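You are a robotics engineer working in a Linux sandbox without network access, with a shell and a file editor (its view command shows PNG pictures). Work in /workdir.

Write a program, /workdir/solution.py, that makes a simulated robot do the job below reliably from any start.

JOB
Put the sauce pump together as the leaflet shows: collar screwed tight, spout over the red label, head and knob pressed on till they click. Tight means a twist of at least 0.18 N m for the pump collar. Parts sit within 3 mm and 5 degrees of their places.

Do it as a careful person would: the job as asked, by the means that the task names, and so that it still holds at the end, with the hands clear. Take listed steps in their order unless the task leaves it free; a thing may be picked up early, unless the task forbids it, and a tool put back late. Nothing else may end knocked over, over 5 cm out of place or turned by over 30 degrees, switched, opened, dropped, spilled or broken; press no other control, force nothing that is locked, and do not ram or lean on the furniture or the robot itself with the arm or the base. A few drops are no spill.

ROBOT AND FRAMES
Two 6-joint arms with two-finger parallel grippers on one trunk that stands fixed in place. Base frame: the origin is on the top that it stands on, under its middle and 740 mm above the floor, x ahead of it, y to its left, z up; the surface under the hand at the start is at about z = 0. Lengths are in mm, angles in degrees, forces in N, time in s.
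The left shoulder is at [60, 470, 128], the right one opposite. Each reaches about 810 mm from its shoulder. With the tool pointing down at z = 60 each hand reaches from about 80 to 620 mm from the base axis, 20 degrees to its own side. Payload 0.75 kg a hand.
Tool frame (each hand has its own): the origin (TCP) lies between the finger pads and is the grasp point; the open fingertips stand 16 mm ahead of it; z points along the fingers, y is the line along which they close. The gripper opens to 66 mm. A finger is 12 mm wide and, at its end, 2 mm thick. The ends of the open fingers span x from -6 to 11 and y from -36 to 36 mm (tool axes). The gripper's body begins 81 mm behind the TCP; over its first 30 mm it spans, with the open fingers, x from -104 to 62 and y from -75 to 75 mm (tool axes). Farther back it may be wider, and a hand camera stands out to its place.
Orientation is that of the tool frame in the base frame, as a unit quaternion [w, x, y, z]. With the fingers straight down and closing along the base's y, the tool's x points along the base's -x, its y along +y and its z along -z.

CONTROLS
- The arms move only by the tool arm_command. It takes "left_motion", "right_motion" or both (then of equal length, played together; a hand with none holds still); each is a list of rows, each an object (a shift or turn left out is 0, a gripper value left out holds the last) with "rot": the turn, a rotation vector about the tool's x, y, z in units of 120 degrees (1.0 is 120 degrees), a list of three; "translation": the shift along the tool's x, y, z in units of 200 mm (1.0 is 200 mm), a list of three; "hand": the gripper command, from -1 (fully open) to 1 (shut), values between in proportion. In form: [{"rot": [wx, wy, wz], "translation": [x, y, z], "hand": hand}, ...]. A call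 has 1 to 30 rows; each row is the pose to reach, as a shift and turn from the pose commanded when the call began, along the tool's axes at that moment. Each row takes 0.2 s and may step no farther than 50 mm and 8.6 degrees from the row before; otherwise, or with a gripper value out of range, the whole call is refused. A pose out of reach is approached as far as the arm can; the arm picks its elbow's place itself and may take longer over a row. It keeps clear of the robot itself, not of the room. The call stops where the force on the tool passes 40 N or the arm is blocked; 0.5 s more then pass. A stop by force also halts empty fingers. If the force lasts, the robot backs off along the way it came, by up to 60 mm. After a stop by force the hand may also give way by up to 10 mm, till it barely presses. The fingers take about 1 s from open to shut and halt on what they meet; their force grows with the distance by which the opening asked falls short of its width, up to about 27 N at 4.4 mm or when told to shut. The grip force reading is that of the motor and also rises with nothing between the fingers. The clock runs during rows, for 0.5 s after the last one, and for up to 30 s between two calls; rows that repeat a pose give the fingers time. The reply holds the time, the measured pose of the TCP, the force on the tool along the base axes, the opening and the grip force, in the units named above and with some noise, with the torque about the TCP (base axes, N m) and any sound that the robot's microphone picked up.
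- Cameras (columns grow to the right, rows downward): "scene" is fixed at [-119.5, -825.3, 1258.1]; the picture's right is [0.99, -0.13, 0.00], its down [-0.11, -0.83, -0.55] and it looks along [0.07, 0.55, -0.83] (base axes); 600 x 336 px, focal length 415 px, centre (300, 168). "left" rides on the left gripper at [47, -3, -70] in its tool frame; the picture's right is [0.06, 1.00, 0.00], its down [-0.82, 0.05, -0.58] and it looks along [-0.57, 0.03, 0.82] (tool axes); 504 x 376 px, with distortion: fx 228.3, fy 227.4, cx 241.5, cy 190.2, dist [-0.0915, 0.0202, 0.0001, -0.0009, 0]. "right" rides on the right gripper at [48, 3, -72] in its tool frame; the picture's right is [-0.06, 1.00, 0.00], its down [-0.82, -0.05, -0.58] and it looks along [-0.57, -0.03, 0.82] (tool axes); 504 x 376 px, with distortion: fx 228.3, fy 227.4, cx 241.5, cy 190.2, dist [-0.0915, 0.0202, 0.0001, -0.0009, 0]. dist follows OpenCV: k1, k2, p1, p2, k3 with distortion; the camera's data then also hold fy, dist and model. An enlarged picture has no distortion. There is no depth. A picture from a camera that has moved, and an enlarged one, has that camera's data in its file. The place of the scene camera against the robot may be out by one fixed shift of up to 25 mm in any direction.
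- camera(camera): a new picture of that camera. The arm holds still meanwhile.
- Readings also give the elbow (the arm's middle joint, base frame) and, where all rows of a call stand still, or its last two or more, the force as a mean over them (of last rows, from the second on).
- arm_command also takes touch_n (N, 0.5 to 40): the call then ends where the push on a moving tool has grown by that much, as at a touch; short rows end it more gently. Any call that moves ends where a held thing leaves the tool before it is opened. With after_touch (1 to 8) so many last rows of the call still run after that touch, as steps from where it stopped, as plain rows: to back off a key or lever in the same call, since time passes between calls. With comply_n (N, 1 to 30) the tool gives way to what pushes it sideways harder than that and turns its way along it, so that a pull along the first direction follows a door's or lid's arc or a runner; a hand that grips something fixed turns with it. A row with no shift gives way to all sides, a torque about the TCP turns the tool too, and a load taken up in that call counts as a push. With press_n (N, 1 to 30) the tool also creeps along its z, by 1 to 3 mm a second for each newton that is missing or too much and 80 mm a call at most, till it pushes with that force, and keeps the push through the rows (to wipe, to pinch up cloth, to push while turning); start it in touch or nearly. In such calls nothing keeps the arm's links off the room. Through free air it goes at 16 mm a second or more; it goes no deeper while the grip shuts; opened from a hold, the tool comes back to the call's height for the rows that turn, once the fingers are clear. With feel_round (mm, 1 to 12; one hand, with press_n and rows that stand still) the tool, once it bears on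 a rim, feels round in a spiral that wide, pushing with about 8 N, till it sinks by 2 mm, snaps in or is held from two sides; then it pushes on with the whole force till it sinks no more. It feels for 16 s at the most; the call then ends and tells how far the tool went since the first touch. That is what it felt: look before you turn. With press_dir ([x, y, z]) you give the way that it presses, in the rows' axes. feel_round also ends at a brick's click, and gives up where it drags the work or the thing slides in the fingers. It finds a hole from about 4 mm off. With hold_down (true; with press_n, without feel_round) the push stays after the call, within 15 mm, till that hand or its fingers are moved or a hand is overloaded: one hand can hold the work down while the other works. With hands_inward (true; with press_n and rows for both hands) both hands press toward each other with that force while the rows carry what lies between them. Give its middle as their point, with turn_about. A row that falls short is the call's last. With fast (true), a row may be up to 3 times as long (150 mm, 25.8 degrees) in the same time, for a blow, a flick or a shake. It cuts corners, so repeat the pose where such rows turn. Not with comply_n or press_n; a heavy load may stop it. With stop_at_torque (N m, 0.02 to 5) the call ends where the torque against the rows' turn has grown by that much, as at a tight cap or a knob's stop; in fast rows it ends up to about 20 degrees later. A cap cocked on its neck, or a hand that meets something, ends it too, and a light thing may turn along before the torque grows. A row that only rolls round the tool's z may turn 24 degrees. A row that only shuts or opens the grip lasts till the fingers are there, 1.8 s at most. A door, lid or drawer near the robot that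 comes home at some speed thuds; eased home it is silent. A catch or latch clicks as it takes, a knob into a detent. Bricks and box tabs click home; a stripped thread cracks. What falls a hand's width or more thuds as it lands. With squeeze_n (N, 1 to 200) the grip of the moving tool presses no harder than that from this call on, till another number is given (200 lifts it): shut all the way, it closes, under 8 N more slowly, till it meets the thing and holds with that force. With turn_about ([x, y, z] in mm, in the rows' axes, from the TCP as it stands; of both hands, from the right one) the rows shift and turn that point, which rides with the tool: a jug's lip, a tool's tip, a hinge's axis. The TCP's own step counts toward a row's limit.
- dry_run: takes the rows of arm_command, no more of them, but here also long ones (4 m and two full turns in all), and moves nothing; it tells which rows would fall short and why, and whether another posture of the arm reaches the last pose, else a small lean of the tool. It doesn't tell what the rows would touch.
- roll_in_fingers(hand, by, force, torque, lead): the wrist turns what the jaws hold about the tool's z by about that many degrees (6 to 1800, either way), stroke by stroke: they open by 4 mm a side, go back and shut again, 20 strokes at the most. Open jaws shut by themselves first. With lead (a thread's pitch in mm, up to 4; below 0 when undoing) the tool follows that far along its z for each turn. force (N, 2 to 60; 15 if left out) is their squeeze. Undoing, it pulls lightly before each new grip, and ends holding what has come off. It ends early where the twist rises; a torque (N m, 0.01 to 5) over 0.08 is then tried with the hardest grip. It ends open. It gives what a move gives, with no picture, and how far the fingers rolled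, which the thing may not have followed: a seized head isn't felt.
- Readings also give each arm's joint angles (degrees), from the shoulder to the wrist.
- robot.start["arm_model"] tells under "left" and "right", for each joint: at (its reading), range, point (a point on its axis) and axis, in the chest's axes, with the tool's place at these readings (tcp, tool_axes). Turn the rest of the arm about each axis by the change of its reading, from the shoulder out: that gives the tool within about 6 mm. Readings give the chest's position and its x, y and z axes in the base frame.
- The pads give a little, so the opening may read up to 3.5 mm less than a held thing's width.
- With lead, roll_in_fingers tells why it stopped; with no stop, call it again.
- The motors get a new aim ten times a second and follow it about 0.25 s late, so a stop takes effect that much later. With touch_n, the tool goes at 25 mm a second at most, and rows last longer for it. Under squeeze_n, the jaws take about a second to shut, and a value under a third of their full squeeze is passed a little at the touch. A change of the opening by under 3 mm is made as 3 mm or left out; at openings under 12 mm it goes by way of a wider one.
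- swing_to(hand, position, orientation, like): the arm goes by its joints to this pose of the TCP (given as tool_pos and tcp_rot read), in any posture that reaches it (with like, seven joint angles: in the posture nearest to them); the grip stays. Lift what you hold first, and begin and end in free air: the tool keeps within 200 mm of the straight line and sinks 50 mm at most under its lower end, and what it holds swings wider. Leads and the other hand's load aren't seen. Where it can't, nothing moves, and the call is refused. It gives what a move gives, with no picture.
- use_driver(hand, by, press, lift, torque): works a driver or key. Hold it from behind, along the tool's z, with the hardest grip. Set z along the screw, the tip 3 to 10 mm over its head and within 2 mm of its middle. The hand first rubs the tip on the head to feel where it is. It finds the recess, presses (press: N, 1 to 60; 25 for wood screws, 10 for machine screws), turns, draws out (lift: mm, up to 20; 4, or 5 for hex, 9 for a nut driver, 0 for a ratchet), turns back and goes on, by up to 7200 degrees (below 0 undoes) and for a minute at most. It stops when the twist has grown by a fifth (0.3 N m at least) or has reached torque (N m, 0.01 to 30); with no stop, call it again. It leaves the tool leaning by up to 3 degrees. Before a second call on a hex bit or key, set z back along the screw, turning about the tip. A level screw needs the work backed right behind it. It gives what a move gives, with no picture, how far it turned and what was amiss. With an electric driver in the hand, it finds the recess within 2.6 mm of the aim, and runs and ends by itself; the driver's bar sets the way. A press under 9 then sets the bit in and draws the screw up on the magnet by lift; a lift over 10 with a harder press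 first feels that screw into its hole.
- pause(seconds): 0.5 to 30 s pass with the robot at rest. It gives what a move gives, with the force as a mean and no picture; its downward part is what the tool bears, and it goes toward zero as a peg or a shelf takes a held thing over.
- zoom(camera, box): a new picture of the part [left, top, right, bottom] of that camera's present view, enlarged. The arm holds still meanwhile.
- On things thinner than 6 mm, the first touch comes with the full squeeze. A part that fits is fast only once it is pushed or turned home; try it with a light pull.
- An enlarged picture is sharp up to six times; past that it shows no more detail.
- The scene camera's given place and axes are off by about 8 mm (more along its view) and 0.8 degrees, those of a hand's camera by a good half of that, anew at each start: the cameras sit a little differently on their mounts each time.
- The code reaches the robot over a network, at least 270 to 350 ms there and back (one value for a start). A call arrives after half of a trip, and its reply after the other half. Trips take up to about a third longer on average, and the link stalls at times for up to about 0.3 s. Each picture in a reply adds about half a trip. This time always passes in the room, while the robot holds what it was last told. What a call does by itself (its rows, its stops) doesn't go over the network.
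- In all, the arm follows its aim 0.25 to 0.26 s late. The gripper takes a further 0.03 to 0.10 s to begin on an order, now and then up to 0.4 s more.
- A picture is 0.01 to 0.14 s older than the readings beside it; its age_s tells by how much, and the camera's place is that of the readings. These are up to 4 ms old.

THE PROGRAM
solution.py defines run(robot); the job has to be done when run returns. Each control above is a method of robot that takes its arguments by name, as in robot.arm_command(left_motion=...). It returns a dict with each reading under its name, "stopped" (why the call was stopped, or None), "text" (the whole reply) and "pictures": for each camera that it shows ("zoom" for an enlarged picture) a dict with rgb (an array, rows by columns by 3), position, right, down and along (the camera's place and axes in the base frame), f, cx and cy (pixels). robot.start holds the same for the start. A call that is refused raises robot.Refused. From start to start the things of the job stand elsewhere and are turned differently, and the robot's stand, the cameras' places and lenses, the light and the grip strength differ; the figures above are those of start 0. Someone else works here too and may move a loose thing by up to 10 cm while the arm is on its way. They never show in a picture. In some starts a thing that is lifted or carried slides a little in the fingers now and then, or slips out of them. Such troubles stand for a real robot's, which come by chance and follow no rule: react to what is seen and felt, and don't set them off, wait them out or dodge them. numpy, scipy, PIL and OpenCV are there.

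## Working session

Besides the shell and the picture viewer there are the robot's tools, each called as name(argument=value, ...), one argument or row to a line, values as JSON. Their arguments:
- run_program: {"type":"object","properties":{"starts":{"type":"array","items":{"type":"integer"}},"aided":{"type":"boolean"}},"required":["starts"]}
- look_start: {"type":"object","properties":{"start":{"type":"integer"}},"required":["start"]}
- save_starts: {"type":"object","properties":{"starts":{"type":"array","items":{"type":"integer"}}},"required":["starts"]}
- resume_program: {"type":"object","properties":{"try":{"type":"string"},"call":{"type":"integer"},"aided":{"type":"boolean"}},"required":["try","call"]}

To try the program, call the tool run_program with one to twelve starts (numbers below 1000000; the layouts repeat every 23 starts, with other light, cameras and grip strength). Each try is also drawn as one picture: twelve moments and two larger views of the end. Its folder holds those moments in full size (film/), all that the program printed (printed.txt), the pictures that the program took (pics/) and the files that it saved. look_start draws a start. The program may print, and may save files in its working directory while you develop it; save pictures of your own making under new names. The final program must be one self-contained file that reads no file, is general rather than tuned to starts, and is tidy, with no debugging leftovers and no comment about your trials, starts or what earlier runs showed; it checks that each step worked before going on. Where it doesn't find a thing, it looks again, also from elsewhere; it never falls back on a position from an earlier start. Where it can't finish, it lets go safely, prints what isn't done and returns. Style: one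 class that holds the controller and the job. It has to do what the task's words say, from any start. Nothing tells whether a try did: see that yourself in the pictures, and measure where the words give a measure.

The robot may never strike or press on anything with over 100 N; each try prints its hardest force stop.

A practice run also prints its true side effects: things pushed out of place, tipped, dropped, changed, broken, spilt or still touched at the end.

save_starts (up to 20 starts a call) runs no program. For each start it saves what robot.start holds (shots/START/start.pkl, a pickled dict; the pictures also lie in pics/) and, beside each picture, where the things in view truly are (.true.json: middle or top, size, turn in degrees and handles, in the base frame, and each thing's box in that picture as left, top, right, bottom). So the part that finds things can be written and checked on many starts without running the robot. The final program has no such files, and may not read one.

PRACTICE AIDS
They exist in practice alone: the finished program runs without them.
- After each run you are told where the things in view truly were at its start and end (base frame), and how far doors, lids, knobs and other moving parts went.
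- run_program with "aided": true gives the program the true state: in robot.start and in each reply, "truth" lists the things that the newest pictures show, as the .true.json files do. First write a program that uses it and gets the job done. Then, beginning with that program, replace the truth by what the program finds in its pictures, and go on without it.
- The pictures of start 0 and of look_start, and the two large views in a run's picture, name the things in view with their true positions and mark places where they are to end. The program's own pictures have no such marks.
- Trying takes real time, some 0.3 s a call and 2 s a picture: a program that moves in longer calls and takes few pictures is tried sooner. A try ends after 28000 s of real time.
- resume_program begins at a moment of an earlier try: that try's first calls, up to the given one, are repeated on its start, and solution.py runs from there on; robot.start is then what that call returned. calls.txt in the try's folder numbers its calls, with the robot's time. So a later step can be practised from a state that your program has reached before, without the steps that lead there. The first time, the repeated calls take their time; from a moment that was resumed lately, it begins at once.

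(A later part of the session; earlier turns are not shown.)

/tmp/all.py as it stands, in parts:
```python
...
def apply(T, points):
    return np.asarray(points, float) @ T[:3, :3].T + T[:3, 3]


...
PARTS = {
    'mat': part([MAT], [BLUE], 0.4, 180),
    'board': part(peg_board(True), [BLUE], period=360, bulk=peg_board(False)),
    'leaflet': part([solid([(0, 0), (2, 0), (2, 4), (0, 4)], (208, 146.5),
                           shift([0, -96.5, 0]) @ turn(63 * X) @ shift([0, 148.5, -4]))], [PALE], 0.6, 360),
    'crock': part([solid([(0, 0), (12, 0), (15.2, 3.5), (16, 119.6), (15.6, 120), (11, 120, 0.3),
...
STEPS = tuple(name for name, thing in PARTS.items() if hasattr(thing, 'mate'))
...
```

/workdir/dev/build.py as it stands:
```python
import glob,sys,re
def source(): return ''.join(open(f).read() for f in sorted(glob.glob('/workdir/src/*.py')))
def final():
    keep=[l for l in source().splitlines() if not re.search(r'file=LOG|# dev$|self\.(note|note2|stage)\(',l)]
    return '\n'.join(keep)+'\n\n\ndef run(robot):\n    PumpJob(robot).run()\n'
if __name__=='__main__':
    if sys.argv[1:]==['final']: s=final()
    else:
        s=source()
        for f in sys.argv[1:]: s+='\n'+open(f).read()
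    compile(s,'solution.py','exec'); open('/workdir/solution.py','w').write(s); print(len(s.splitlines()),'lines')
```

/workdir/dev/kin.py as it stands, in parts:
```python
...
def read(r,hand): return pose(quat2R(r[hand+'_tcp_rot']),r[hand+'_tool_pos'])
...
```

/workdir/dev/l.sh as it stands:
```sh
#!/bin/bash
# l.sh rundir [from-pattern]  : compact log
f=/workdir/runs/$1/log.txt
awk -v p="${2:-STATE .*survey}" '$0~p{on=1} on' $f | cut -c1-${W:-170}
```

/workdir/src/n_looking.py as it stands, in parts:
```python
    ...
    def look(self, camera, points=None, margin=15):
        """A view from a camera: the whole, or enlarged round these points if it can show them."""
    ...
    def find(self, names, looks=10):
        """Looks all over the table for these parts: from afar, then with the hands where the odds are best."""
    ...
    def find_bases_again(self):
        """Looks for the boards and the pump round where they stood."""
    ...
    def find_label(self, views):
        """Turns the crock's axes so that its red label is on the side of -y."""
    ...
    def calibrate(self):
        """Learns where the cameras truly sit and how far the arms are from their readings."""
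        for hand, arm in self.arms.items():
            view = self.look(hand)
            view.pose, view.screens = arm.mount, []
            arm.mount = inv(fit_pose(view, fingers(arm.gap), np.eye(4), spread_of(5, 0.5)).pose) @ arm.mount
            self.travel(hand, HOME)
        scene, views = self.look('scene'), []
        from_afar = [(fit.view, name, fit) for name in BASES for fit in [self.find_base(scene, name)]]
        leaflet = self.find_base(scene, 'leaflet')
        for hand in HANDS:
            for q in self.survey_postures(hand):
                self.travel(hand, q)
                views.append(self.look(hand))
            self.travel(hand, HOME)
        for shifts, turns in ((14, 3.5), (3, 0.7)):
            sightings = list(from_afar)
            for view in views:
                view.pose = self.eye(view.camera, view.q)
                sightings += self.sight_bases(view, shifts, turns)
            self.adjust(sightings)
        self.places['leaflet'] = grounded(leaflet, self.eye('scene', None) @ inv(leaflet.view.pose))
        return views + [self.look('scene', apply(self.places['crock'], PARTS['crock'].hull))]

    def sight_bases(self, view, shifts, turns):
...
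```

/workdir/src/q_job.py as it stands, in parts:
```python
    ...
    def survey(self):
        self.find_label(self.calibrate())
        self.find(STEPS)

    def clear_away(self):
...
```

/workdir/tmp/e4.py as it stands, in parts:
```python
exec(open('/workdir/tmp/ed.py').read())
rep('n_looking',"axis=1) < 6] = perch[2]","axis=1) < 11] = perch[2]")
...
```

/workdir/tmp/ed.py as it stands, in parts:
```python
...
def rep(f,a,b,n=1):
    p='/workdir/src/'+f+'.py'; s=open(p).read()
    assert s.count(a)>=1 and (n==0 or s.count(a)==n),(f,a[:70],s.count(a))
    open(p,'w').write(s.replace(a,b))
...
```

```bash
cd /workdir && cat tmp/ed.py && python3 - <<'E'
exec(open('/workdir/tmp/ed.py').read())
rep('src/q_job.py','''        self.find_label(self.calibrate())
        self.find(STEPS)
''','''        views = self.calibrate()
        self.find_bases_again()
        self.find_label(views + [self.look('scene', apply(self.places['crock'], PARTS['crock'].hull))])
        self.find(STEPS)
        self.find_bases_again()
''')
rep('src/n_looking.py','''        return views + [self.look('scene', apply(self.places['crock'], PARTS['crock'].hull))]
''','''        return views
''')
E
cat tmp/xa.py; python3 dev/build.py dev/dbg.py tmp/xa.py; free -m; nproc
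```

```text
import sys
def rep(f,a,b,n=1):
    p='/workdir/src/'+f+'.py'; s=open(p).read()
    assert s.count(a)>=1 and (n==0 or s.count(a)==n),(f,a[:70],s.count(a))
    open(p,'w').write(s.replace(a,b))
def cut(f,a,b,new):
    """replace from the start of a up to (not including) b"""
    p='/workdir/src/'+f+'.py'; s=open(p).read()
    i=s.index(a); j=len(s) if b is None else s.index(b,i+1)
    open(p,'w').write(s[:i]+new+s[j:])
def run(robot): harness(robot,keep=1)
2191 lines
               total        used        free      shared  buff/cache   available
Mem:            3984         403        3165          13         679        3581
Swap:              0           0           0
2Traceback (most recent call last):
  File "<stdin>", line 2, in <module>
  File "<string>", line 3, in rep
FileNotFoundError: [Errno 2] No such file or directory: '/workdir/src/src/q_job.py.py'
```

```bash
cd /workdir && cat src/c_parts.py src/a_geometry.py
```

```text
# ---------------------------------------------------------------- the things on the table

BLUE, RED, YELLOW, BLACK, PALE = range(5)
GREYS = (PALE, BLACK)
BOARD = 8.0


def part(shape, colours, share=0.7, period=0, lying=(), fallen=(), holds=(), seat=0, **details):
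    """A thing with its origin at the middle of its foot.

    share of it has one of the colours; it looks the same after a turn by period degrees (0: any);
    lying lists the directions in it that point up when it lies, fallen those that may after a fall;
    holds are its round places for the fingers, best first, as (height, width) and, off its axis, a frame."""
    hull = np.vstack([piece.points for piece in shape])
    middle = (hull.min(0) + hull.max(0)) / 2
    inside = np.random.default_rng(0).uniform(shape[0].points.min(0), shape[0].points.max(0), (3000, 3))

    def rest(up):
        T = swing(up, Z) @ shift(-middle)
        return shift(-Z * apply(T, hull)[:, 2].min()) @ T

    return SimpleNamespace(shape=shape, colours=colours, share=share, period=period, holds=holds, seat=seat,
                           rests=[rest(up) for up in (Z, *lying)], fallen=[rest(up) for up in fallen],
                           hull=hull, middle=middle, radius=norm(hull - middle, axis=1).max(),
                           inside=inside[within(shape[0], inside)][:100],
                           **{'bulk': shape, 'phases': [0], 'shiny': False, 'loose': seat, 'push': 4, **details})


def peg_board(hollow):
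    return [MAT] + [solid([(hollow * inner, BOARD), (outer, BOARD, 0.3), (outer, height, 0.5), (hollow * inner, height, 0.5)],
                          frame=shift([x, y, 0])) for x, y, outer, inner, height in SOCKETS]


MAT = solid([(0, 0), (12, 0), (12, BOARD, 0.5), (0, BOARD)], (88, 103))
SPOUT = tube([0, -13, 21.3], [0, -63.8, 19.2], 5.4, True)
SOCKETS = [(60, 70, 19.6, 16.8, 54), (0, 70, 15.8, 13.5, 27.5), (-62, 70, 8.2, 6.9, 30),
           (-62, -72, 7, 4, 17), (-62, 0, 6.8, 5.5, 18.5), (46, -10, 5, 3.8, 18.5)]
# A part goes on its mate. Over the table, its foot is at the height entry when they meet, at safe when it
# would stay by itself, at loose when it is let go, and at seat in the end; the hand aims lower than loose by push.
# face gives the height and the gap at which fingertips press on it.
PARTS = {
    'mat': part([MAT], [BLUE], 0.4, 180),
    'board': part(peg_board(True), [BLUE], period=360, bulk=peg_board(False)),
    'leaflet': part([solid([(0, 0), (2, 0), (2, 4), (0, 4)], (208, 146.5),
                           shift([0, -96.5, 0]) @ turn(63 * X) @ shift([0, 148.5, -4]))], [PALE], 0.6, 360),
    'crock': part([solid([(0, 0), (12, 0), (15.2, 3.5), (16, 119.6), (15.6, 120), (11, 120, 0.3),
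                          (10.6, 119.6, 0.3), (9.6, 6), (0, 6)], (59, 40))], [PALE], period=180),
    'lid': part([solid([(0, 8), (18.3, 8), (18.3, 11, 0.7), (0, 11)], (58.7, 39.7)),
                 solid([(16.5, 11), (21.9, 11, 0.3), (22.3, 27, 0.3), (20.4, 29, 0.5), (18, 29, 0.5),
                        (16.5, 27.2, 0.7)]),
                 solid([(0, 0), (7, 0), (9.5, 8), (0, 8)], (59, 40))],
                GREYS, 0.5, 180, holds=[(21, 44)], mate='crock', entry=120, safe=114.7, seat=112),
    'cylinder': part([solid([(0, 0), (7, 0), (16.1, 14.4), (16.1, 117.7), (19.5, 117.9, 0.3), (19.5, 128, 0.5),
                             (15, 128, 0.3), (13, 126, 0.7), (13, 30), (9, 30), (9, 14), (0, 11)])],
                     GREYS, lying=[X + 0.03 * Z], holds=[(127, 39), (124, 39), (104, 32), (88, 32), (64, 32)],
                     mate='lid', entry=141, safe=110, seat=23, loose=28, push=0, face=(128, 32)),
    'ball': part([mirror_ball(7.5)], GREYS, 0.4, holds=[(11.5, 15)], shiny=True,
                 mate='cylinder', entry=152, safe=157, seat=34.5, loose=154, push=0),
    'spring': part([coil(10.9, 0.72, 7.6, 62)], GREYS, 0.3, lying=[X], holds=[(54, 24), (44, 24), (34, 24)],
                   phases=(0, 90, 180, 270), shiny=True, mate='cylinder', entry=151, safe=132, seat=59, loose=108, push=0),
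    'piston': part([solid([(0, 0), (7, 0), (12.7, 8.2), (12.7, 25.5, 0.5), (7, 25.5, 0.2), (7, 73.2, 0.3),
                           (5.4, 74), (5.4, 83.6, 0.2), (3.7, 86, 0.3), (0, 86)])],
                   GREYS, lying=[X - 0.12 * Z], holds=[(64, 14), (54, 14), (44, 14), (16, 25)],
                   mate='cylinder', entry=151, safe=135, seat=115, face=(86, 0)),
    'collar': part([solid([(23.5, 0), (27, 0), (27, 24.4), (25.6, 26, 0.5), (7.6, 26, 0.7), (7.6, 22.4),
                           (23.5, 22.4)])],
                   [BLACK], fallen=[-Z, X], holds=[(15, 54), (22, 54), (10, 54)],
                   mate='piston', entry=179, safe=160, seat=129, loose=137),
    'ring': part([solid([(7.5, 0), (14, 0), (14, 14, 0.7), (9, 14, 0.3), (7.5, 12.4, 0.7)])],
                 [YELLOW], fallen=[X], holds=[(10.5, 28), (14, 28)],
                 mate='piston', entry=201, safe=193, seat=155, face=(14, 20)),
    'head': part([solid([(5.5, 0, 0.3), (12.9, 0, 0.3), (14, 0.8), (14, 29), (13.6, 30, 0.3), (5, 30), (5, 37.3),
                         (3.4, 39.3, 0.2), (0, 39.3), (0, 13), (5.5, 13)]),
                  SPOUT, tube([0, -65.7, 16.6], [0, -70.6, 7.2], 5.4)],
                 [BLACK], 0.4, 360, lying=[0.13 * Y + X, 0.13 * Y - X],
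                 holds=[(18, 28), (6, 28), (16, 11, SPOUT.frame), (28, 11, SPOUT.frame), (40, 11, SPOUT.frame)],
                 mate='piston', entry=201, safe=198, seat=188.5, loose=194, face=(30, 17)),
    'knob': part([solid([(0, 0), (17.4, 0), (19, 1.7), (19, 13.4, 0.3), (18.2, 14.4), (12.8, 18, 0.3), (0, 18)])],
                 [RED], fallen=[-Z, X], holds=[(10, 38), (14, 38), (6, 38)],
                 mate='head', entry=227.5, safe=225, seat=218.3, loose=222, face=(18, 12)),
}
# Where the ball may perch on the board's pegs.
PERCHES = np.array([(-62, -72, 15.5), (-62, 0, 18.5), (46, -10, 18.5)])
BASES = ('board', 'mat', 'crock')
STEPS = tuple(name for name, thing in PARTS.items() if hasattr(thing, 'mate'))
# The robot's leaning pole and the feet of its arms.
ROBOT = [solid([(0, 0), (50, 0), (50, 48), (42, 50), (42, 105), (0, 105)]), tube(95 * Z, [-155, 0, 570], 20),
         tube([-170, 0, 570], [-50, 0, 690], 50)]
for foot in (shift([60, -470, 0]), shift([60, 470, 0])):
    ROBOT += [solid([(0, 0), (104, 0), (104, 20), (0, 20)], frame=foot),
              solid([(0, 0), (74, 0), (66, 90), (55, 160), (0, 160)], frame=foot),
              solid([(0, 0), (20, 0), (20, 45), (0, 45)], (35, 35), foot @ shift([-115, 0, 0]))]


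def on_table(points):
    """Whether these points lie over the part of the table, askew to the robot, that it works on."""
    along, across = points[..., 0] + points[..., 1], points[..., 0] - points[..., 1]
    return (np.abs(across) < 560) & (-720 < along) & (along < 1000)
"""Puts the sauce pump together as its leaflet shows.

Every part is known by its shape. It is found by fitting that shape's edges to the pictures,
picked up, measured again in the fingers, and steered to its seat by the hand's camera.
Lengths are in mm and angles in degrees; a pose is a 4 x 4 matrix in the base frame.
"""
import functools
import itertools
import re
from types import SimpleNamespace

import cv2
import numpy as np
from numpy.linalg import inv, norm
from scipy.optimize import least_squares
from scipy.spatial import ConvexHull
from scipy.spatial.distance import cdist
from scipy.spatial.transform import Rotation

# ---------------------------------------------------------------- poses

X, Y, Z = np.eye(3)


def unit(v):
    return np.asarray(v, float) / max(norm(v), 1e-9)


def wrap(angle):
    return (angle + 180) % 360 - 180


def heading(v):
    return np.degrees(np.arctan2(v[1], v[0]))


def angle_between(a, b):
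    return np.degrees(np.arctan2(norm(np.cross(a, b)), np.dot(a, b)))


def turn(rotvec):
    """The pose that turns by a rotation vector."""
    T = np.eye(4)
    T[:3, :3] = cv2.Rodrigues(np.radians(np.asarray(rotvec, float)))[0]
    return T


def shift(v):
    T = np.eye(4)
    T[:3, 3] = v
    return T


def rotvec_of(T):
    return Rotation.from_matrix(T[:3, :3]).as_rotvec(degrees=True)


def apply(T, points):
    return np.asarray(points, float) @ T[:3, :3].T + T[:3, 3]


def swing(a, b):
    """The least turn that takes direction a to direction b."""
    axis = np.cross(a, b)
    if norm(axis) < 1e-6:
        axis = np.cross(a, [0.6, 0.8, 0.01])
    return turn(unit(axis) * angle_between(a, b))


def nudged(T, step, about=None):
    """T shifted by step[:3] and turned by step[3:], in base axes, about a point (its origin)."""
    about = T[:3, 3] if about is None else about
    return shift(about + step[:3]) @ turn(step[3:]) @ shift(-about) @ T


def gap_between(A, B):
    """The step that nudges pose A into pose B."""
    return np.r_[B[:3, 3] - A[:3, 3], rotvec_of(B @ inv(A))]


def stages(A, B, far, wide):
    """Poses from after A up to B, each no farther from the last than a shift and a turn."""
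    step = gap_between(A, B)
    count = int(max(norm(step[:3]) / far, norm(step[3:]) / wide)) + 1
    return [nudged(A, step * (k + 1) / count) for k in range(count)]
```

```bash
cd /workdir && python3 - <<'E'
exec(open('/workdir/tmp/ed.py').read())
rep('q_job','''        self.find_label(self.calibrate())
        self.find(STEPS)
''','''        views = self.calibrate()
        self.find_bases_again()
        self.find_label(views + [self.look('scene', apply(self.places['crock'], PARTS['crock'].hull))])
        self.find(STEPS)
        self.find_bases_again()
''')
rep('n_looking','''        return views + [self.look('scene', apply(self.places['crock'], PARTS['crock'].hull))]
''','''        return views
''')
E
python3 dev/build.py dev/dbg.py tmp/xa.py; cp solution.py tmp/sol_039.py
```

```text
2194 lines
```

run_program(
  starts=[95,86,92,94,96,97,99,100,104,105],
  aided=true,
)

```text
start 95: the program ran to its end; ended at 1453 s after 736 calls; force stops 0; side effects: none; picture: runs/039_start95/film.png
truly, at the start (base frame, mm): sauce crock middle [88.0, -110.0, 60.0], turned 50.0 degrees; crock lid middle [-206.0, -235.0, 23.0], turned 43.0 degrees; pump cylinder middle [320.0, -52.0, 64.0], turned -15.0 degrees; pump spring middle [46.0, 70.0, 31.0], turned 8.0 degrees; pump piston middle [188.0, 347.0, 43.0], turned -176.0 degrees; portion ring middle [235.0, 63.0, 15.0], turned -108.0 degrees; pump collar middle [-78.0, -319.0, 21.0], turned 109.0 degrees; spout head middle [266.0, 127.0, 28.0], turned 45.0 degrees; pump knob middle [-64.0, -146.0, 9.0], turned 10.0 degrees; blue peg board middle [205.0, 120.0, 27.0], turned 45.0 degrees; glass cloth middle [326.0, 383.0, 24.0], its own corners [[303.0, 286.0, 13.0], [243.0, 407.0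, 1.0], [336.0, 401.0, 58.0], [478.0, 349.0, 2.0]], 25% lying open
truly, at the end (base frame, mm): sauce crock middle [87.0, -107.0, 60.0], turned 48.0 degrees; crock lid middle [88.0, -107.0, 127.0], turned 49.0 degrees; valve ball middle [88.0, -106.0, 42.0], turned 125.0 degrees; pump spring middle [88.0, -107.0, 90.0], turned 63.0 degrees; pump piston middle [88.0, -106.0, 158.0], turned -81.0 degrees; portion ring middle [88.0, -107.0, 162.0], turned -29.0 degrees; pump collar middle [88.0, -107.0, 142.0], turned 176.0 degrees; spout head middle [110.0, -127.0, 208.0], turned 48.0 degrees; pump knob middle [88.0, -107.0, 228.0], turned 29.0 degrees; glass cloth middle [326.0, 383.0, 24.0], its own corners [[303.0, 286.0, 13.0], [243.0, 407.0, 1.0], [336.0, 401.0, 58.0], [478.0, 349.0, 2.0]], 25% lying open
The pump is put together.

start 86: the program ran to its end; ended at 2284 s after 1311 calls; force stops 0; side effects: none; picture: runs/039_start86/film.png
truly, at the start (base frame, mm): sauce crock middle [90.0, -115.0, 60.0], turned 139.0 degrees; crock lid middle [-240.0, -296.0, 23.0], turned 54.0 degrees; pump cylinder middle [286.0, 178.0, 72.0], turned -64.0 degrees; valve ball middle [231.0, 56.0, 16.0], turned -80.0 degrees; pump spring middle [96.0, 227.0, 12.0], turned -134.0 degrees; portion ring middle [163.0, 82.0, 15.0], turned 45.0 degrees; pump collar middle [-134.0, -368.0, 21.0], turned -61.0 degrees; spout head middle [230.0, 144.0, 18.0], turned -34.0 degrees; pump knob middle [-69.0, -203.0, 9.0], turned -128.0 degrees; blue peg board middle [208.0, 126.0, 27.0], turned 45.0 degrees; glass cloth middle [326.0, 383.0, 24.0], its own corners [[303.0, 286.0, 13.0], [243.0, 407.0, 1.0], [336.0, 401.0, 58.0], [478.0, 349.0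, 2.0]], 25% lying open
truly, at the end (base frame, mm): sauce crock middle [90.0, -114.0, 60.0], turned 137.0 degrees; crock lid middle [90.0, -113.0, 127.0], turned 137.0 degrees; pump cylinder middle [90.0, -113.0, 87.0], turned 168.0 degrees; valve ball middle [90.0, -113.0, 42.0], turned -5.0 degrees; pump spring middle [90.0, -113.0, 90.0], turned -68.0 degrees; pump piston middle [90.0, -113.0, 158.0], turned -95.0 degrees; portion ring middle [90.0, -113.0, 163.0], turned -146.0 degrees; pump collar middle [90.0, -113.0, 142.0], turned -112.0 degrees; spout head middle [111.0, -90.0, 208.0], turned 138.0 degrees; pump knob middle [90.0, -113.0, 228.0], turned -49.0 degrees; glass cloth middle [326.0, 383.0, 24.0], its own corners [[303.0, 286.0, 13.0], [243.0, 407.0, 1.0], [336.0, 401.0, 58.0], [478.0, 349.0, 2.0]], 25% lying open
The pump is put together.

start 92: the program ran to its end; ended at 2264 s after 1190 calls; force stops 0; side effects: none; picture: runs/039_start92/film.png
truly, at the start (base frame, mm): sauce crock middle [115.0, -111.0, 60.0], turned -146.0 degrees; crock lid middle [-242.0, -268.0, 23.0], turned 54.0 degrees; pump cylinder middle [64.0, 287.0, 64.0], turned -42.0 degrees; pump spring middle [44.0, 86.0, 12.0], turned 130.0 degrees; pump piston middle [-49.0, -65.0, 43.0], turned -88.0 degrees; portion ring middle [182.0, 74.0, 15.0], turned 129.0 degrees; pump collar middle [-192.0, -436.0, 19.0], turned 31.0 degrees; spout head middle [266.0, 127.0, 28.0], turned 45.0 degrees; glass cloth middle [326.0, 383.0, 24.0], its own corners [[303.0, 286.0, 13.0], [243.0, 407.0, 1.0], [336.0, 401.0, 58.0], [478.0, 349.0, 2.0]], 25% lying open; blue peg board middle [205.0, 120.0, 27.0], turned 45.0 degrees
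truly, at the end (base frame, mm): sauce crock middle [115.0, -110.0, 60.0], turned -144.0 degrees; crock lid middle [115.0, -110.0, 127.0], turned 36.0 degrees; pump cylinder middle [115.0, -110.0, 87.0], turned -156.0 degrees; valve ball middle [115.0, -110.0, 42.0], turned 135.0 degrees; pump spring middle [116.0, -109.0, 90.0], turned -155.0 degrees; pump piston middle [115.0, -110.0, 158.0], turned -23.0 degrees; portion ring middle [115.0, -110.0, 162.0], turned -148.0 degrees; pump collar middle [115.0, -110.0, 142.0], turned -96.0 degrees; spout head middle [97.0, -86.0, 208.0], turned -143.0 degrees; pump knob middle [115.0, -110.0, 228.0], turned -83.0 degrees; glass cloth middle [326.0, 383.0, 24.0], its own corners [[303.0, 286.0, 13.0], [243.0, 407.0, 1.0], [336.0, 401.0, 58.0], [478.0, 349.0, 2.0]], 25% lying open
The pump is put together.

start 94: the program ran to its end; ended at 1796 s after 852 calls; force stops 0; side effects: none; picture: runs/039_start94/film.png
truly, at the start (base frame, mm): sauce crock middle [179.0, -17.0, 60.0], turned 67.0 degrees; crock lid middle [-107.0, -191.0, 23.0], turned 40.0 degrees; pump cylinder middle [166.0, 172.0, 72.0], turned 157.0 degrees; valve ball middle [299.0, 117.0, 16.0], turned -1.0 degrees; pump spring middle [26.0, 258.0, 31.0], turned -117.0 degrees; pump piston middle [175.0, 371.0, 43.0], turned 51.0 degrees; portion ring middle [232.0, 147.0, 15.0], turned 45.0 degrees; pump collar middle [-173.0, -410.0, 13.0], turned 113.0 degrees; spout head middle [297.0, 188.0, 23.0], turned -118.0 degrees; pump knob middle [243.0, -140.0, 9.0], turned 170.0 degrees; glass cloth middle [397.0, 453.0, 24.0], its own corners [[373.0, 357.0, 13.0], [314.0, 478.0, 1.0], [406.0, 472.0, 58.0], [549.0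, 420.0, 2.0]], 25% lying open; blue peg board middle [276.0, 191.0, 27.0], turned 45.0 degrees
truly, at the end (base frame, mm): sauce crock middle [178.0, -17.0, 60.0], turned 61.0 degrees; crock lid middle [178.0, -17.0, 127.0], turned 61.0 degrees; pump cylinder middle [178.0, -18.0, 87.0], turned -89.0 degrees; valve ball middle [178.0, -18.0, 42.0], turned 32.0 degrees; pump piston middle [178.0, -17.0, 158.0], turned -129.0 degrees; portion ring middle [177.0, -17.0, 162.0], turned -148.0 degrees; pump collar middle [178.0, -17.0, 142.0], turned 126.0 degrees; spout head middle [205.0, -32.0, 208.0], turned 61.0 degrees; pump knob middle [178.0, -17.0, 228.0], turned -11.0 degrees; glass cloth middle [397.0, 453.0, 24.0], its own corners [[373.0, 357.0, 13.0], [314.0, 478.0, 1.0], [406.0, 472.0, 58.0], [549.0, 420.0, 2.0]], 25% lying open; blue peg board middle [276.0, 190.0, 27.0], turned 45.0 degrees
The pump is put together.

start 96: the program ran to its end; ended at 1600 s after 759 calls; force stops 0; side effects: none; picture: runs/039_start96/film.png
truly, at the start (base frame, mm): sauce crock middle [188.0, 54.0, 60.0], turned 57.0 degrees; crock lid middle [-138.0, -178.0, 23.0], turned 30.0 degrees; pump cylinder middle [139.0, 305.0, 64.0], turned -82.0 degrees; valve ball middle [284.0, 182.0, 16.0], turned 111.0 degrees; pump spring middle [179.0, 412.0, 31.0], turned 25.0 degrees; pump piston middle [245.0, -74.0, 43.0], turned -143.0 degrees; portion ring middle [358.0, 148.0, 15.0], turned 90.0 degrees; pump collar middle [129.0, -90.0, 13.0], turned -59.0 degrees; spout head middle [259.0, 215.0, 18.0], turned 38.0 degrees; pump knob middle [-94.0, -344.0, 14.0], turned -96.0 degrees; blue peg board middle [311.0, 226.0, 27.0], turned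 45.0 degrees; glass cloth middle [432.0, 489.0, 24.0], its own corners [[409.0, 392.0, 13.0], [349.0, 513.0, 1.0], [442.0, 507.0, 58.0], [584.0, 455.0, 2.0]], 25% lying open
truly, at the end (base frame, mm): sauce crock middle [189.0, 52.0, 60.0], turned 55.0 degrees; crock lid middle [189.0, 52.0, 127.0], turned 55.0 degrees; pump cylinder middle [189.0, 51.0, 87.0], turned 145.0 degrees; valve ball middle [189.0, 51.0, 42.0], turned 34.0 degrees; pump spring middle [189.0, 52.0, 90.0], turned -26.0 degrees; portion ring middle [190.0, 51.0, 162.0], turned 9.0 degrees; pump collar middle [189.0, 52.0, 142.0], turned -162.0 degrees; spout head middle [214.0, 34.0, 208.0], turned 55.0 degrees; pump knob middle [189.0, 52.0, 228.0], turned 98.0 degrees; glass cloth middle [432.0, 489.0, 24.0], its own corners [[409.0, 392.0, 13.0], [349.0, 513.0, 1.0], [442.0, 507.0, 58.0], [584.0, 455.0, 2.0]], 25% lying open; blue peg board middle [311.0, 226.0, 27.0], turned 45.0 degrees
The pump is put together.

start 97: the program ran to its end; ended at 1892 s after 870 calls; force stops 0; side effects: none; picture: runs/039_start97/film.png
truly, at the start (base frame, mm): sauce crock middle [188.0, -9.0, 60.0], turned 61.0 degrees; crock lid middle [-173.0, -214.0, 23.0], turned 62.0 degrees; pump cylinder middle [91.0, 51.0, 64.0], turned -133.0 degrees; valve ball middle [332.0, 125.0, 16.0], turned -96.0 degrees; pump spring middle [40.0, 80.0, 31.0], turned -16.0 degrees; pump piston middle [127.0, 105.0, 10.0], turned -55.0 degrees; portion ring middle [232.0, 147.0, 15.0], turned 45.0 degrees; pump collar middle [120.0, -136.0, 13.0], turned 21.0 degrees; spout head middle [297.0, 222.0, 18.0], turned -96.0 degrees; pump knob middle [-103.0, -373.0, 14.0], turned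 -150.0 degrees; glass cloth middle [397.0, 453.0, 24.0], its own corners [[373.0, 357.0, 13.0], [314.0, 478.0, 1.0], [406.0, 472.0, 58.0], [549.0, 420.0, 2.0]], 25% lying open; blue peg board middle [276.0, 191.0, 27.0], turned 45.0 degrees
truly, at the end (base frame, mm): sauce crock middle [188.0, -9.0, 60.0], turned 56.0 degrees; crock lid middle [188.0, -8.0, 127.0], turned 57.0 degrees; pump cylinder middle [188.0, -9.0, 87.0], turned -14.0 degrees; valve ball middle [188.0, -9.0, 42.0], turned 134.0 degrees; pump spring middle [189.0, -8.0, 90.0], turned -168.0 degrees; pump piston middle [188.0, -9.0, 158.0], turned 107.0 degrees; portion ring middle [188.0, -9.0, 162.0], turned -62.0 degrees; pump collar middle [188.0, -8.0, 142.0], turned -123.0 degrees; spout head middle [214.0, -25.0, 208.0], turned 58.0 degrees; pump knob middle [188.0, -9.0, 228.0], turned -43.0 degrees; glass cloth middle [397.0, 453.0, 24.0], its own corners [[373.0, 357.0, 13.0], [314.0, 478.0, 1.0], [406.0, 472.0, 58.0], [549.0, 420.0, 2.0]], 25% lying open; blue peg board middle [276.0, 191.0, 27.0], turned 45.0 degrees
The pump is put together.

start 99: the program ran to its end; ended at 3098 s after 1644 calls; force stops 0; side effects: none; picture: runs/039_start99/film.png
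truly, at the start (base frame, mm): sauce crock middle [162.0, -28.0, 60.0], turned 136.0 degrees; crock lid middle [-159.0, -221.0, 23.0], turned 67.0 degrees; pump cylinder middle [49.0, 205.0, 64.0], turned 164.0 degrees; valve ball middle [320.0, 126.0, 16.0], turned -167.0 degrees; pump spring middle [327.0, 356.0, 12.0], turned -42.0 degrees; pump piston middle [49.0, 100.0, 43.0], turned 54.0 degrees; portion ring middle [245.0, 148.0, 15.0], turned 48.0 degrees; pump collar middle [-10.0, -156.0, 18.0], turned 105.0 degrees; spout head middle [336.0, 223.0, 18.0], turned 88.0 degrees; pump knob middle [-89.0, -344.0, 17.0], turned 95.0 degrees; blue peg board middle [287.0, 194.0, 27.0], turned 48.0 degrees; glass cloth middle [397.0, 453.0, 24.0], its own corners [[373.0, 357.0, 13.0], [314.0, 478.0, 1.0], [406.0, 472.0, 58.0], [549.0, 420.0, 2.0]], 25% lying open
truly, at the end (base frame, mm): sauce crock middle [162.0, -27.0, 60.0], turned 132.0 degrees; crock lid middle [162.0, -26.0, 127.0], turned 132.0 degrees; pump cylinder middle [162.0, -27.0, 87.0], turned 180.0 degrees; valve ball middle [162.0, -27.0, 42.0], turned -2.0 degrees; pump spring middle [162.0, -27.0, 90.0], turned -123.0 degrees; pump piston middle [162.0, -27.0, 158.0], turned -136.0 degrees; portion ring middle [162.0, -26.0, 162.0], turned -19.0 degrees; pump collar middle [162.0, -26.0, 142.0], turned 154.0 degrees; spout head middle [184.0, -7.0, 208.0], turned 131.0 degrees; pump knob middle [161.0, -27.0, 228.0], turned -67.0 degrees; glass cloth middle [387.0, 438.0, 17.0], its own corners [[398.0, 336.0, 4.0], [284.0, 455.0, 2.0], [385.0, 476.0, 52.0], [549.0, 417.0, 2.0]], 31% lying open; blue peg board middle [285.0, 196.0, 27.0], turned 47.0 degrees
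The pump is put together.

start 100: the program ran to its end; ended at 1792 s after 917 calls; force stops 0; side effects: none; picture: runs/039_start100/film.png
truly, at the start (base frame, mm): sauce crock middle [195.0, 2.0, 60.0], turned 52.0 degrees; crock lid middle [-138.0, -167.0, 23.0], turned 50.0 degrees; pump cylinder middle [223.0, 256.0, 72.0], turned -7.0 degrees; valve ball middle [318.0, 132.0, 23.0], turned 45.0 degrees; pump spring middle [99.0, 51.0, 31.0], turned -34.0 degrees; pump piston middle [67.0, 91.0, 43.0], turned -28.0 degrees; portion ring middle [267.0, 182.0, 15.0], turned 45.0 degrees; pump collar middle [-105.0, -349.0, 18.0], turned 95.0 degrees; spout head middle [369.0, 232.0, 18.0], turned -173.0 degrees; pump knob middle [16.0, -107.0, 9.0], turned -40.0 degrees; blue peg board middle [311.0, 226.0, 27.0], turned 45.0 degrees; glass cloth middle [432.0, 489.0, 24.0], its own corners [[409.0, 392.0, 13.0], [349.0, 513.0, 1.0], [442.0, 507.0, 58.0], [584.0, 455.0, 2.0]], 25% lying open
truly, at the end (base frame, mm): sauce crock middle [195.0, 4.0, 60.0], turned 49.0 degrees; crock lid middle [195.0, 4.0, 127.0], turned 50.0 degrees; pump cylinder middle [195.0, 3.0, 87.0], turned -146.0 degrees; valve ball middle [195.0, 3.0, 42.0], turned 64.0 degrees; pump spring middle [195.0, 3.0, 90.0], turned -26.0 degrees; pump piston middle [195.0, 3.0, 158.0], turned 119.0 degrees; portion ring middle [195.0, 4.0, 162.0], turned 81.0 degrees; pump collar middle [195.0, 4.0, 142.0], turned 42.0 degrees; spout head middle [218.0, -16.0, 208.0], turned 50.0 degrees; pump knob middle [195.0, 4.0, 228.0], turned -66.0 degrees; glass cloth middle [432.0, 489.0, 24.0], its own corners [[409.0, 392.0, 13.0], [349.0, 513.0, 1.0], [442.0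, 507.0, 58.0], [584.0, 455.0, 2.0]], 25% lying open; blue peg board middle [311.0, 226.0, 27.0], turned 45.0 degrees
The pump is put together.

start 104: the program ran to its end; ended at 1898 s after 1013 calls; force stops 1, the hardest at 44 N; side effects: none; picture: runs/039_start104/film.png
truly, at the start (base frame, mm): sauce crock middle [185.0, 7.0, 60.0], turned 45.0 degrees; crock lid middle [-132.0, -192.0, 23.0], turned 10.0 degrees; pump cylinder middle [364.0, 10.0, 17.0], turned -133.0 degrees; valve ball middle [360.0, 157.0, 16.0], turned -148.0 degrees; pump spring middle [375.0, 318.0, 31.0], turned -34.0 degrees; pump piston middle [63.0, 108.0, 43.0], turned -158.0 degrees; portion ring middle [239.0, 143.0, 15.0], turned 43.0 degrees; pump collar middle [117.0, -321.0, 13.0], turned 27.0 degrees; spout head middle [346.0, 190.0, 28.0], turned 43.0 degrees; pump knob middle [272.0, -155.0, 9.0], turned -118.0 degrees; glass cloth middle [397.0, 453.0, 24.0], its own corners [[373.0, 357.0, 13.0], [314.0, 478.0, 1.0], [407.0, 472.0, 58.0], [549.0, 420.0, 2.0]], 25% lying open; blue peg board middle [284.0, 186.0, 27.0], turned 43.0 degrees
truly, at the end (base frame, mm): sauce crock middle [139.0, 40.0, 60.0], turned -86.0 degrees; crock lid middle [139.0, 40.0, 127.0], turned -85.0 degrees; pump cylinder middle [139.0, 40.0, 87.0], turned -101.0 degrees; valve ball middle [139.0, 40.0, 42.0], turned 145.0 degrees; pump spring middle [140.0, 39.0, 90.0], turned 25.0 degrees; pump piston middle [139.0, 40.0, 158.0], turned -66.0 degrees; portion ring middle [239.0, 143.0, 15.0], turned 43.0 degrees; pump collar middle [139.0, 40.0, 142.0], turned -98.0 degrees; spout head middle [346.0, 191.0, 28.0], turned 45.0 degrees; pump knob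 middle [272.0, -155.0, 9.0], turned -118.0 degrees; glass cloth middle [397.0, 453.0, 24.0], its own corners [[373.0, 357.0, 13.0], [314.0, 478.0, 1.0], [407.0, 472.0, 58.0], [549.0, 420.0, 2.0]], 25% lying open; blue peg board middle [284.0, 186.0, 27.0], turned 43.0 degrees
Given up: the collar is not where it was.
Not done: collar, ring, head, knob

start 105: the program ran to its end; ended at 1695 s after 862 calls; force stops 0; side effects: none; picture: runs/039_start105/film.png
truly, at the start (base frame, mm): sauce crock middle [161.0, 3.0, 60.0], turned 46.0 degrees; crock lid middle [-157.0, -174.0, 23.0], turned 52.0 degrees; pump cylinder middle [368.0, 314.0, 64.0], turned -85.0 degrees; valve ball middle [295.0, 132.0, 16.0], turned -75.0 degrees; pump spring middle [327.0, 30.0, 12.0], turned -136.0 degrees; pump piston middle [94.0, 103.0, 43.0], turned -170.0 degrees; portion ring middle [232.0, 147.0, 15.0], turned 45.0 degrees; pump collar middle [100.0, -331.0, 13.0], turned 128.0 degrees; spout head middle [346.0, 187.0, 18.0], turned 10.0 degrees; pump knob middle [-107.0, -312.0, 17.0], turned 19.0 degrees; blue peg board middle [276.0, 191.0, 27.0], turned 45.0 degrees; glass cloth middle [397.0, 453.0, 24.0], its own corners [[373.0, 357.0, 13.0], [314.0, 478.0, 1.0], [406.0, 472.0, 58.0], [549.0, 420.0, 2.0]], 25% lying open
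truly, at the end (base frame, mm): sauce crock middle [163.0, 6.0, 60.0], turned 33.0 degrees; crock lid middle [163.0, 7.0, 127.0], turned 33.0 degrees; pump cylinder middle [163.0, 7.0, 87.0], turned 81.0 degrees; valve ball middle [163.0, 7.0, 42.0], turned -160.0 degrees; pump spring middle [163.0, 7.0, 90.0], turned 64.0 degrees; pump piston middle [164.0, 7.0, 158.0], turned 105.0 degrees; portion ring middle [164.0, 7.0, 162.0], turned -53.0 degrees; pump collar middle [163.0, 7.0, 142.0], turned 121.0 degrees; spout head middle [181.0, -18.0, 208.0], turned 34.0 degrees; pump knob middle [164.0, 7.0, 228.0], turned -67.0 degrees; glass cloth middle [397.0, 453.0, 24.0], its own corners [[373.0, 357.0, 13.0], [314.0, 478.0, 1.0], [406.0, 472.0, 58.0], [549.0, 420.0, 2.0]], 25% lying open; blue peg board middle [276.0, 192.0, 27.0], turned 45.0 degrees
The pump is put together.
```

```bash
cd /workdir; python3 dev/s.py 039 | cut -c1-700; W=190 dev/l.sh runs/039_start104 "^screw" | head -90
```

```text
039_start100 cpu 219 mem 448 ERR piston [ -1.3  22.3 -32.7]; lid R (0,21,0) 64 0.96; cylinder L (15,127,0) 59 0.86; ball L (0,11.5,0) 35 0.98; spring L (15,54,0) 44 0.91; piston L (-90,54,0) 34 0.47; 
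   !! the piston is not where it was  @384; piston L (-90,54,0) 34 0.46; 
   !! the piston is not where it was  @418; piston L (0,64,0) 34 1.07; collar R (0,15,0) 66.0 0.92; 
   !! the collar is not where it was  @525; collar R (0,15,0) 66.0 1.08; scr right -315 0.0; ring L (0,10.5,0) 48 0.93; head L (-60,6,0) 48 0.55; sp0.4; knob R (-15,10,0) 58 0.84; sp0.0; END
039_start104 cpu 272 mem 436 lid R (0,21,0) 64 0.94; cylinder R (45,127,0) 59 0.67; ball L (15,11.5,3.5) 35 0.2; spring L (0,54,0) 44 0.95; piston L (0,64,0) 34 0.82; collar R (0,15,0) 66.0 0.98; scr right -315 0.0; 
   !! the lid is not where it was  @579; 
   !! the lid is not where it was  @599; 
   !! the collar is not to be seen on the piston  @615; 
   !! the collar is nowhere to be seen  @734; 
   stopped stopped in row 30 (right hand): the force on the tool passed its limit at 44 N (the readings are from ; collar L (-75,22,0) 64 0.61; 
   !! the collar is not where it was  @786; collar L (-75,22,0) 66.0 0.8; 
   !! the collar is not where it was  @843; collar L (-90,22,0) 66.0 0.46; 
   !! the collar is not where it was  @933; collar L (-90,22,0) 66.0 0.78; 
   !! the collar is not where it was  @996; END
039_start105 cpu 194 mem 438 lid R (0,21,0) 64 0.95; cylinder L (15,127,0) 59 0.86; ball L (0,11.5,0) 35 0.97; spring R (45,54,0) 44 0.68; piston L (0,64,0) 34 0.96; collar R (0,15,0) 66.0 0.84; scr left -315 0.0; ring L (0,10.5,0) 48 0.97; head L (-75,6,0) 48 0.5; sp-2.9; sp-0.8; knob R (-15,10,0) 58 0.87; 
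   !! the knob is not where it was  @755; knob R (15,10,0) 58 1.0; sp-1.3; END
039_start86 cpu 426 mem 453 ERR spring None; lid R (0,21,0) 64 0.94; 
   !! the lid is not home  @267; cylinder L (45,127,0) 59 0.69; ball R (0,11.5,0) 35 0.97; 
   !! the spring is nowhere to be seen  @500; 
   !! the spring is nowhere to be seen  @615; 
   !! the spring is nowhere to be seen  @740; 
   !! the spring is nowhere to be seen  @857; spring L (-75,54,0) 44 0.84; piston R (0,64,0) 34 0.97; collar R (0,15,0) 66.0 0.98; scr right -315 0.0; ring R (0,10.5,0) 48 0.96; head L (-60,6,0) 38 0.31; sp89.8; sp-0.5; knob R (0,10,0) 58 0.95; sp-0.7; END
039_start92 cpu 323 mem 453 lid R (0,21,0) 64 0.95; cylinder L (45,127,0) 59 0.67; ball R (0,11.5,0) 35 0.97; spring L (-60,54,0) 44 0.61; 
   stopped stopped in row 5 (left hand): the held thing left the tool; the commanded pose is now the measured one; 
   !! the left arm was stopped on its way  @380; 
   !! the spring is nowhere to be seen  @500; spring L (-75,54,0) 44 0.57; piston R (30,64,0) 34 0.78; collar R (30,15,0) 66.0 0.76; 
   !! the right hand does not get to its place  @733; collar R (-45,15,0) 66.0 0.69; scr right -315 0.0; ring R (0,10.5,0) 48 0.97; head L (-30,18,0) 48 0.77; 
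   !! the head is not where it was  @993; head L (-30,18,0) 48 0.79; sp-0.7; knob R (0,10,0) 58 0.95; sp-0.7; END
039_start94 cpu 184 mem 413 lid R (0,21,0) 64 0.96; cylinder L (15,127,0) 59 0.87; ball L (0,11.5,0) 35 0.97; spring L (0,54,0) 44 0.91; piston L (15,64,0) 34 0.86; collar R (-15,15,0) 66.0 0.78; scr right -315 0.0; ring L (-15,10.5,0) 48 0.85; head L (90,16,0) 31 0.46; sp0.6; knob R (-15,10,0) 58 0.86; sp-0.1; END
039_start95 cpu 189 mem 445 lid R (0,21,0) 64 0.95; cylinder R (0,127,0) 59 0.97; ball R (0,11.5,0) 35 0.97; spring R (0,54,0) 44 0.97; piston L (30,64,0) 34 0.77; collar R (0,15,0) 66.0 0.94; scr right -315 0.0; ring R (0,10.5,0) 48 0.97; head R (-30,18,0) 48 0.74; sp0.4; knob R (0,10,0) 58 0.98; sp0.8; END
039_start96 cpu 178 mem 436 lid R (15,21,0) 64 0.87; cylinder L (15,127,0) 59 0.86; ball L (0,11.5,0) 35 0.98; spring L (0,54,0) 44 1.0; piston R (15,64,0) 34 0.9; collar L (0,15,0) 66.0 0.96; scr left -315 0.0; ring L (0,10.5,0) 48 0.98; head L (90,6,0) 48 0.45; sp6.7; sp-0.0; knob R (-30,10,0) 58 0.79; sp0.2; END
039_start97 cpu 227 mem 463 lid R (0,21,0) 64 0.96; 
   !! the lid would not go in  @208; 
   !! the lid would not go in  @232; cylinder L (15,127,0) 59 0.87; ball L (0,11.5,0) 35 0.97; spring L (0,54,0) 44 0.92; piston L (-90,44,3.5) 34 0.3; collar R (0,15,0) 66.0 0.95; scr right -315 0.0; ring L (0,10.5,0) 48 0.85; head L (-75,6,0) 48 0.51; 
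   stopped stopped in row 5 (left hand): the held thing left the tool; the commanded pose is now the measured one; 
   !! the left arm was stopped on its way  @666; head L (-60,6,0) 48 0.46; sp38.7; sp-1.1; knob R (-30,10,0) 58 0.78; sp-1.5; END
039_start99 cpu 534 mem 397 ERR spring None; lid R (0,21,0) 64 0.95; cylinder L (15,127,0) 59 0.76; ball L (0,11.5,0) 35 0.98; 
   !! the spring is nowhere to be seen  @437; 
   !! the spring is nowhere to be seen  @546; 
   !! the spring is nowhere to be seen  @649; 
   !! the spring is nowhere to be seen  @758; 
   !! the spring is nowhere to be seen  @856; spring L (45,44,0) 44 0.96; 
   stopped stopped in row 7 (left hand): the held thing left the tool; the commanded pose is now the measured one; 
   !! the left hand was stopped  @968; 
   !! the spring is nowhere to be seen  @1093; spring L (45,54,0) 34 1.04; piston L (15,64,0) 34 0.86; collar R (0,15,0) 66.0 0.95; scr right -315 0.0; ring L (-15,10.5,0) 48 0.83; head L (-60,6,3.5) 48 0.42; sp1.0; knob R (0,10,0) 58 0.89; sp1.3; ENDawk: fatal: cannot open file `/workdir/runs/runs/039_start104/log.txt' for reading: No such file or directory
```

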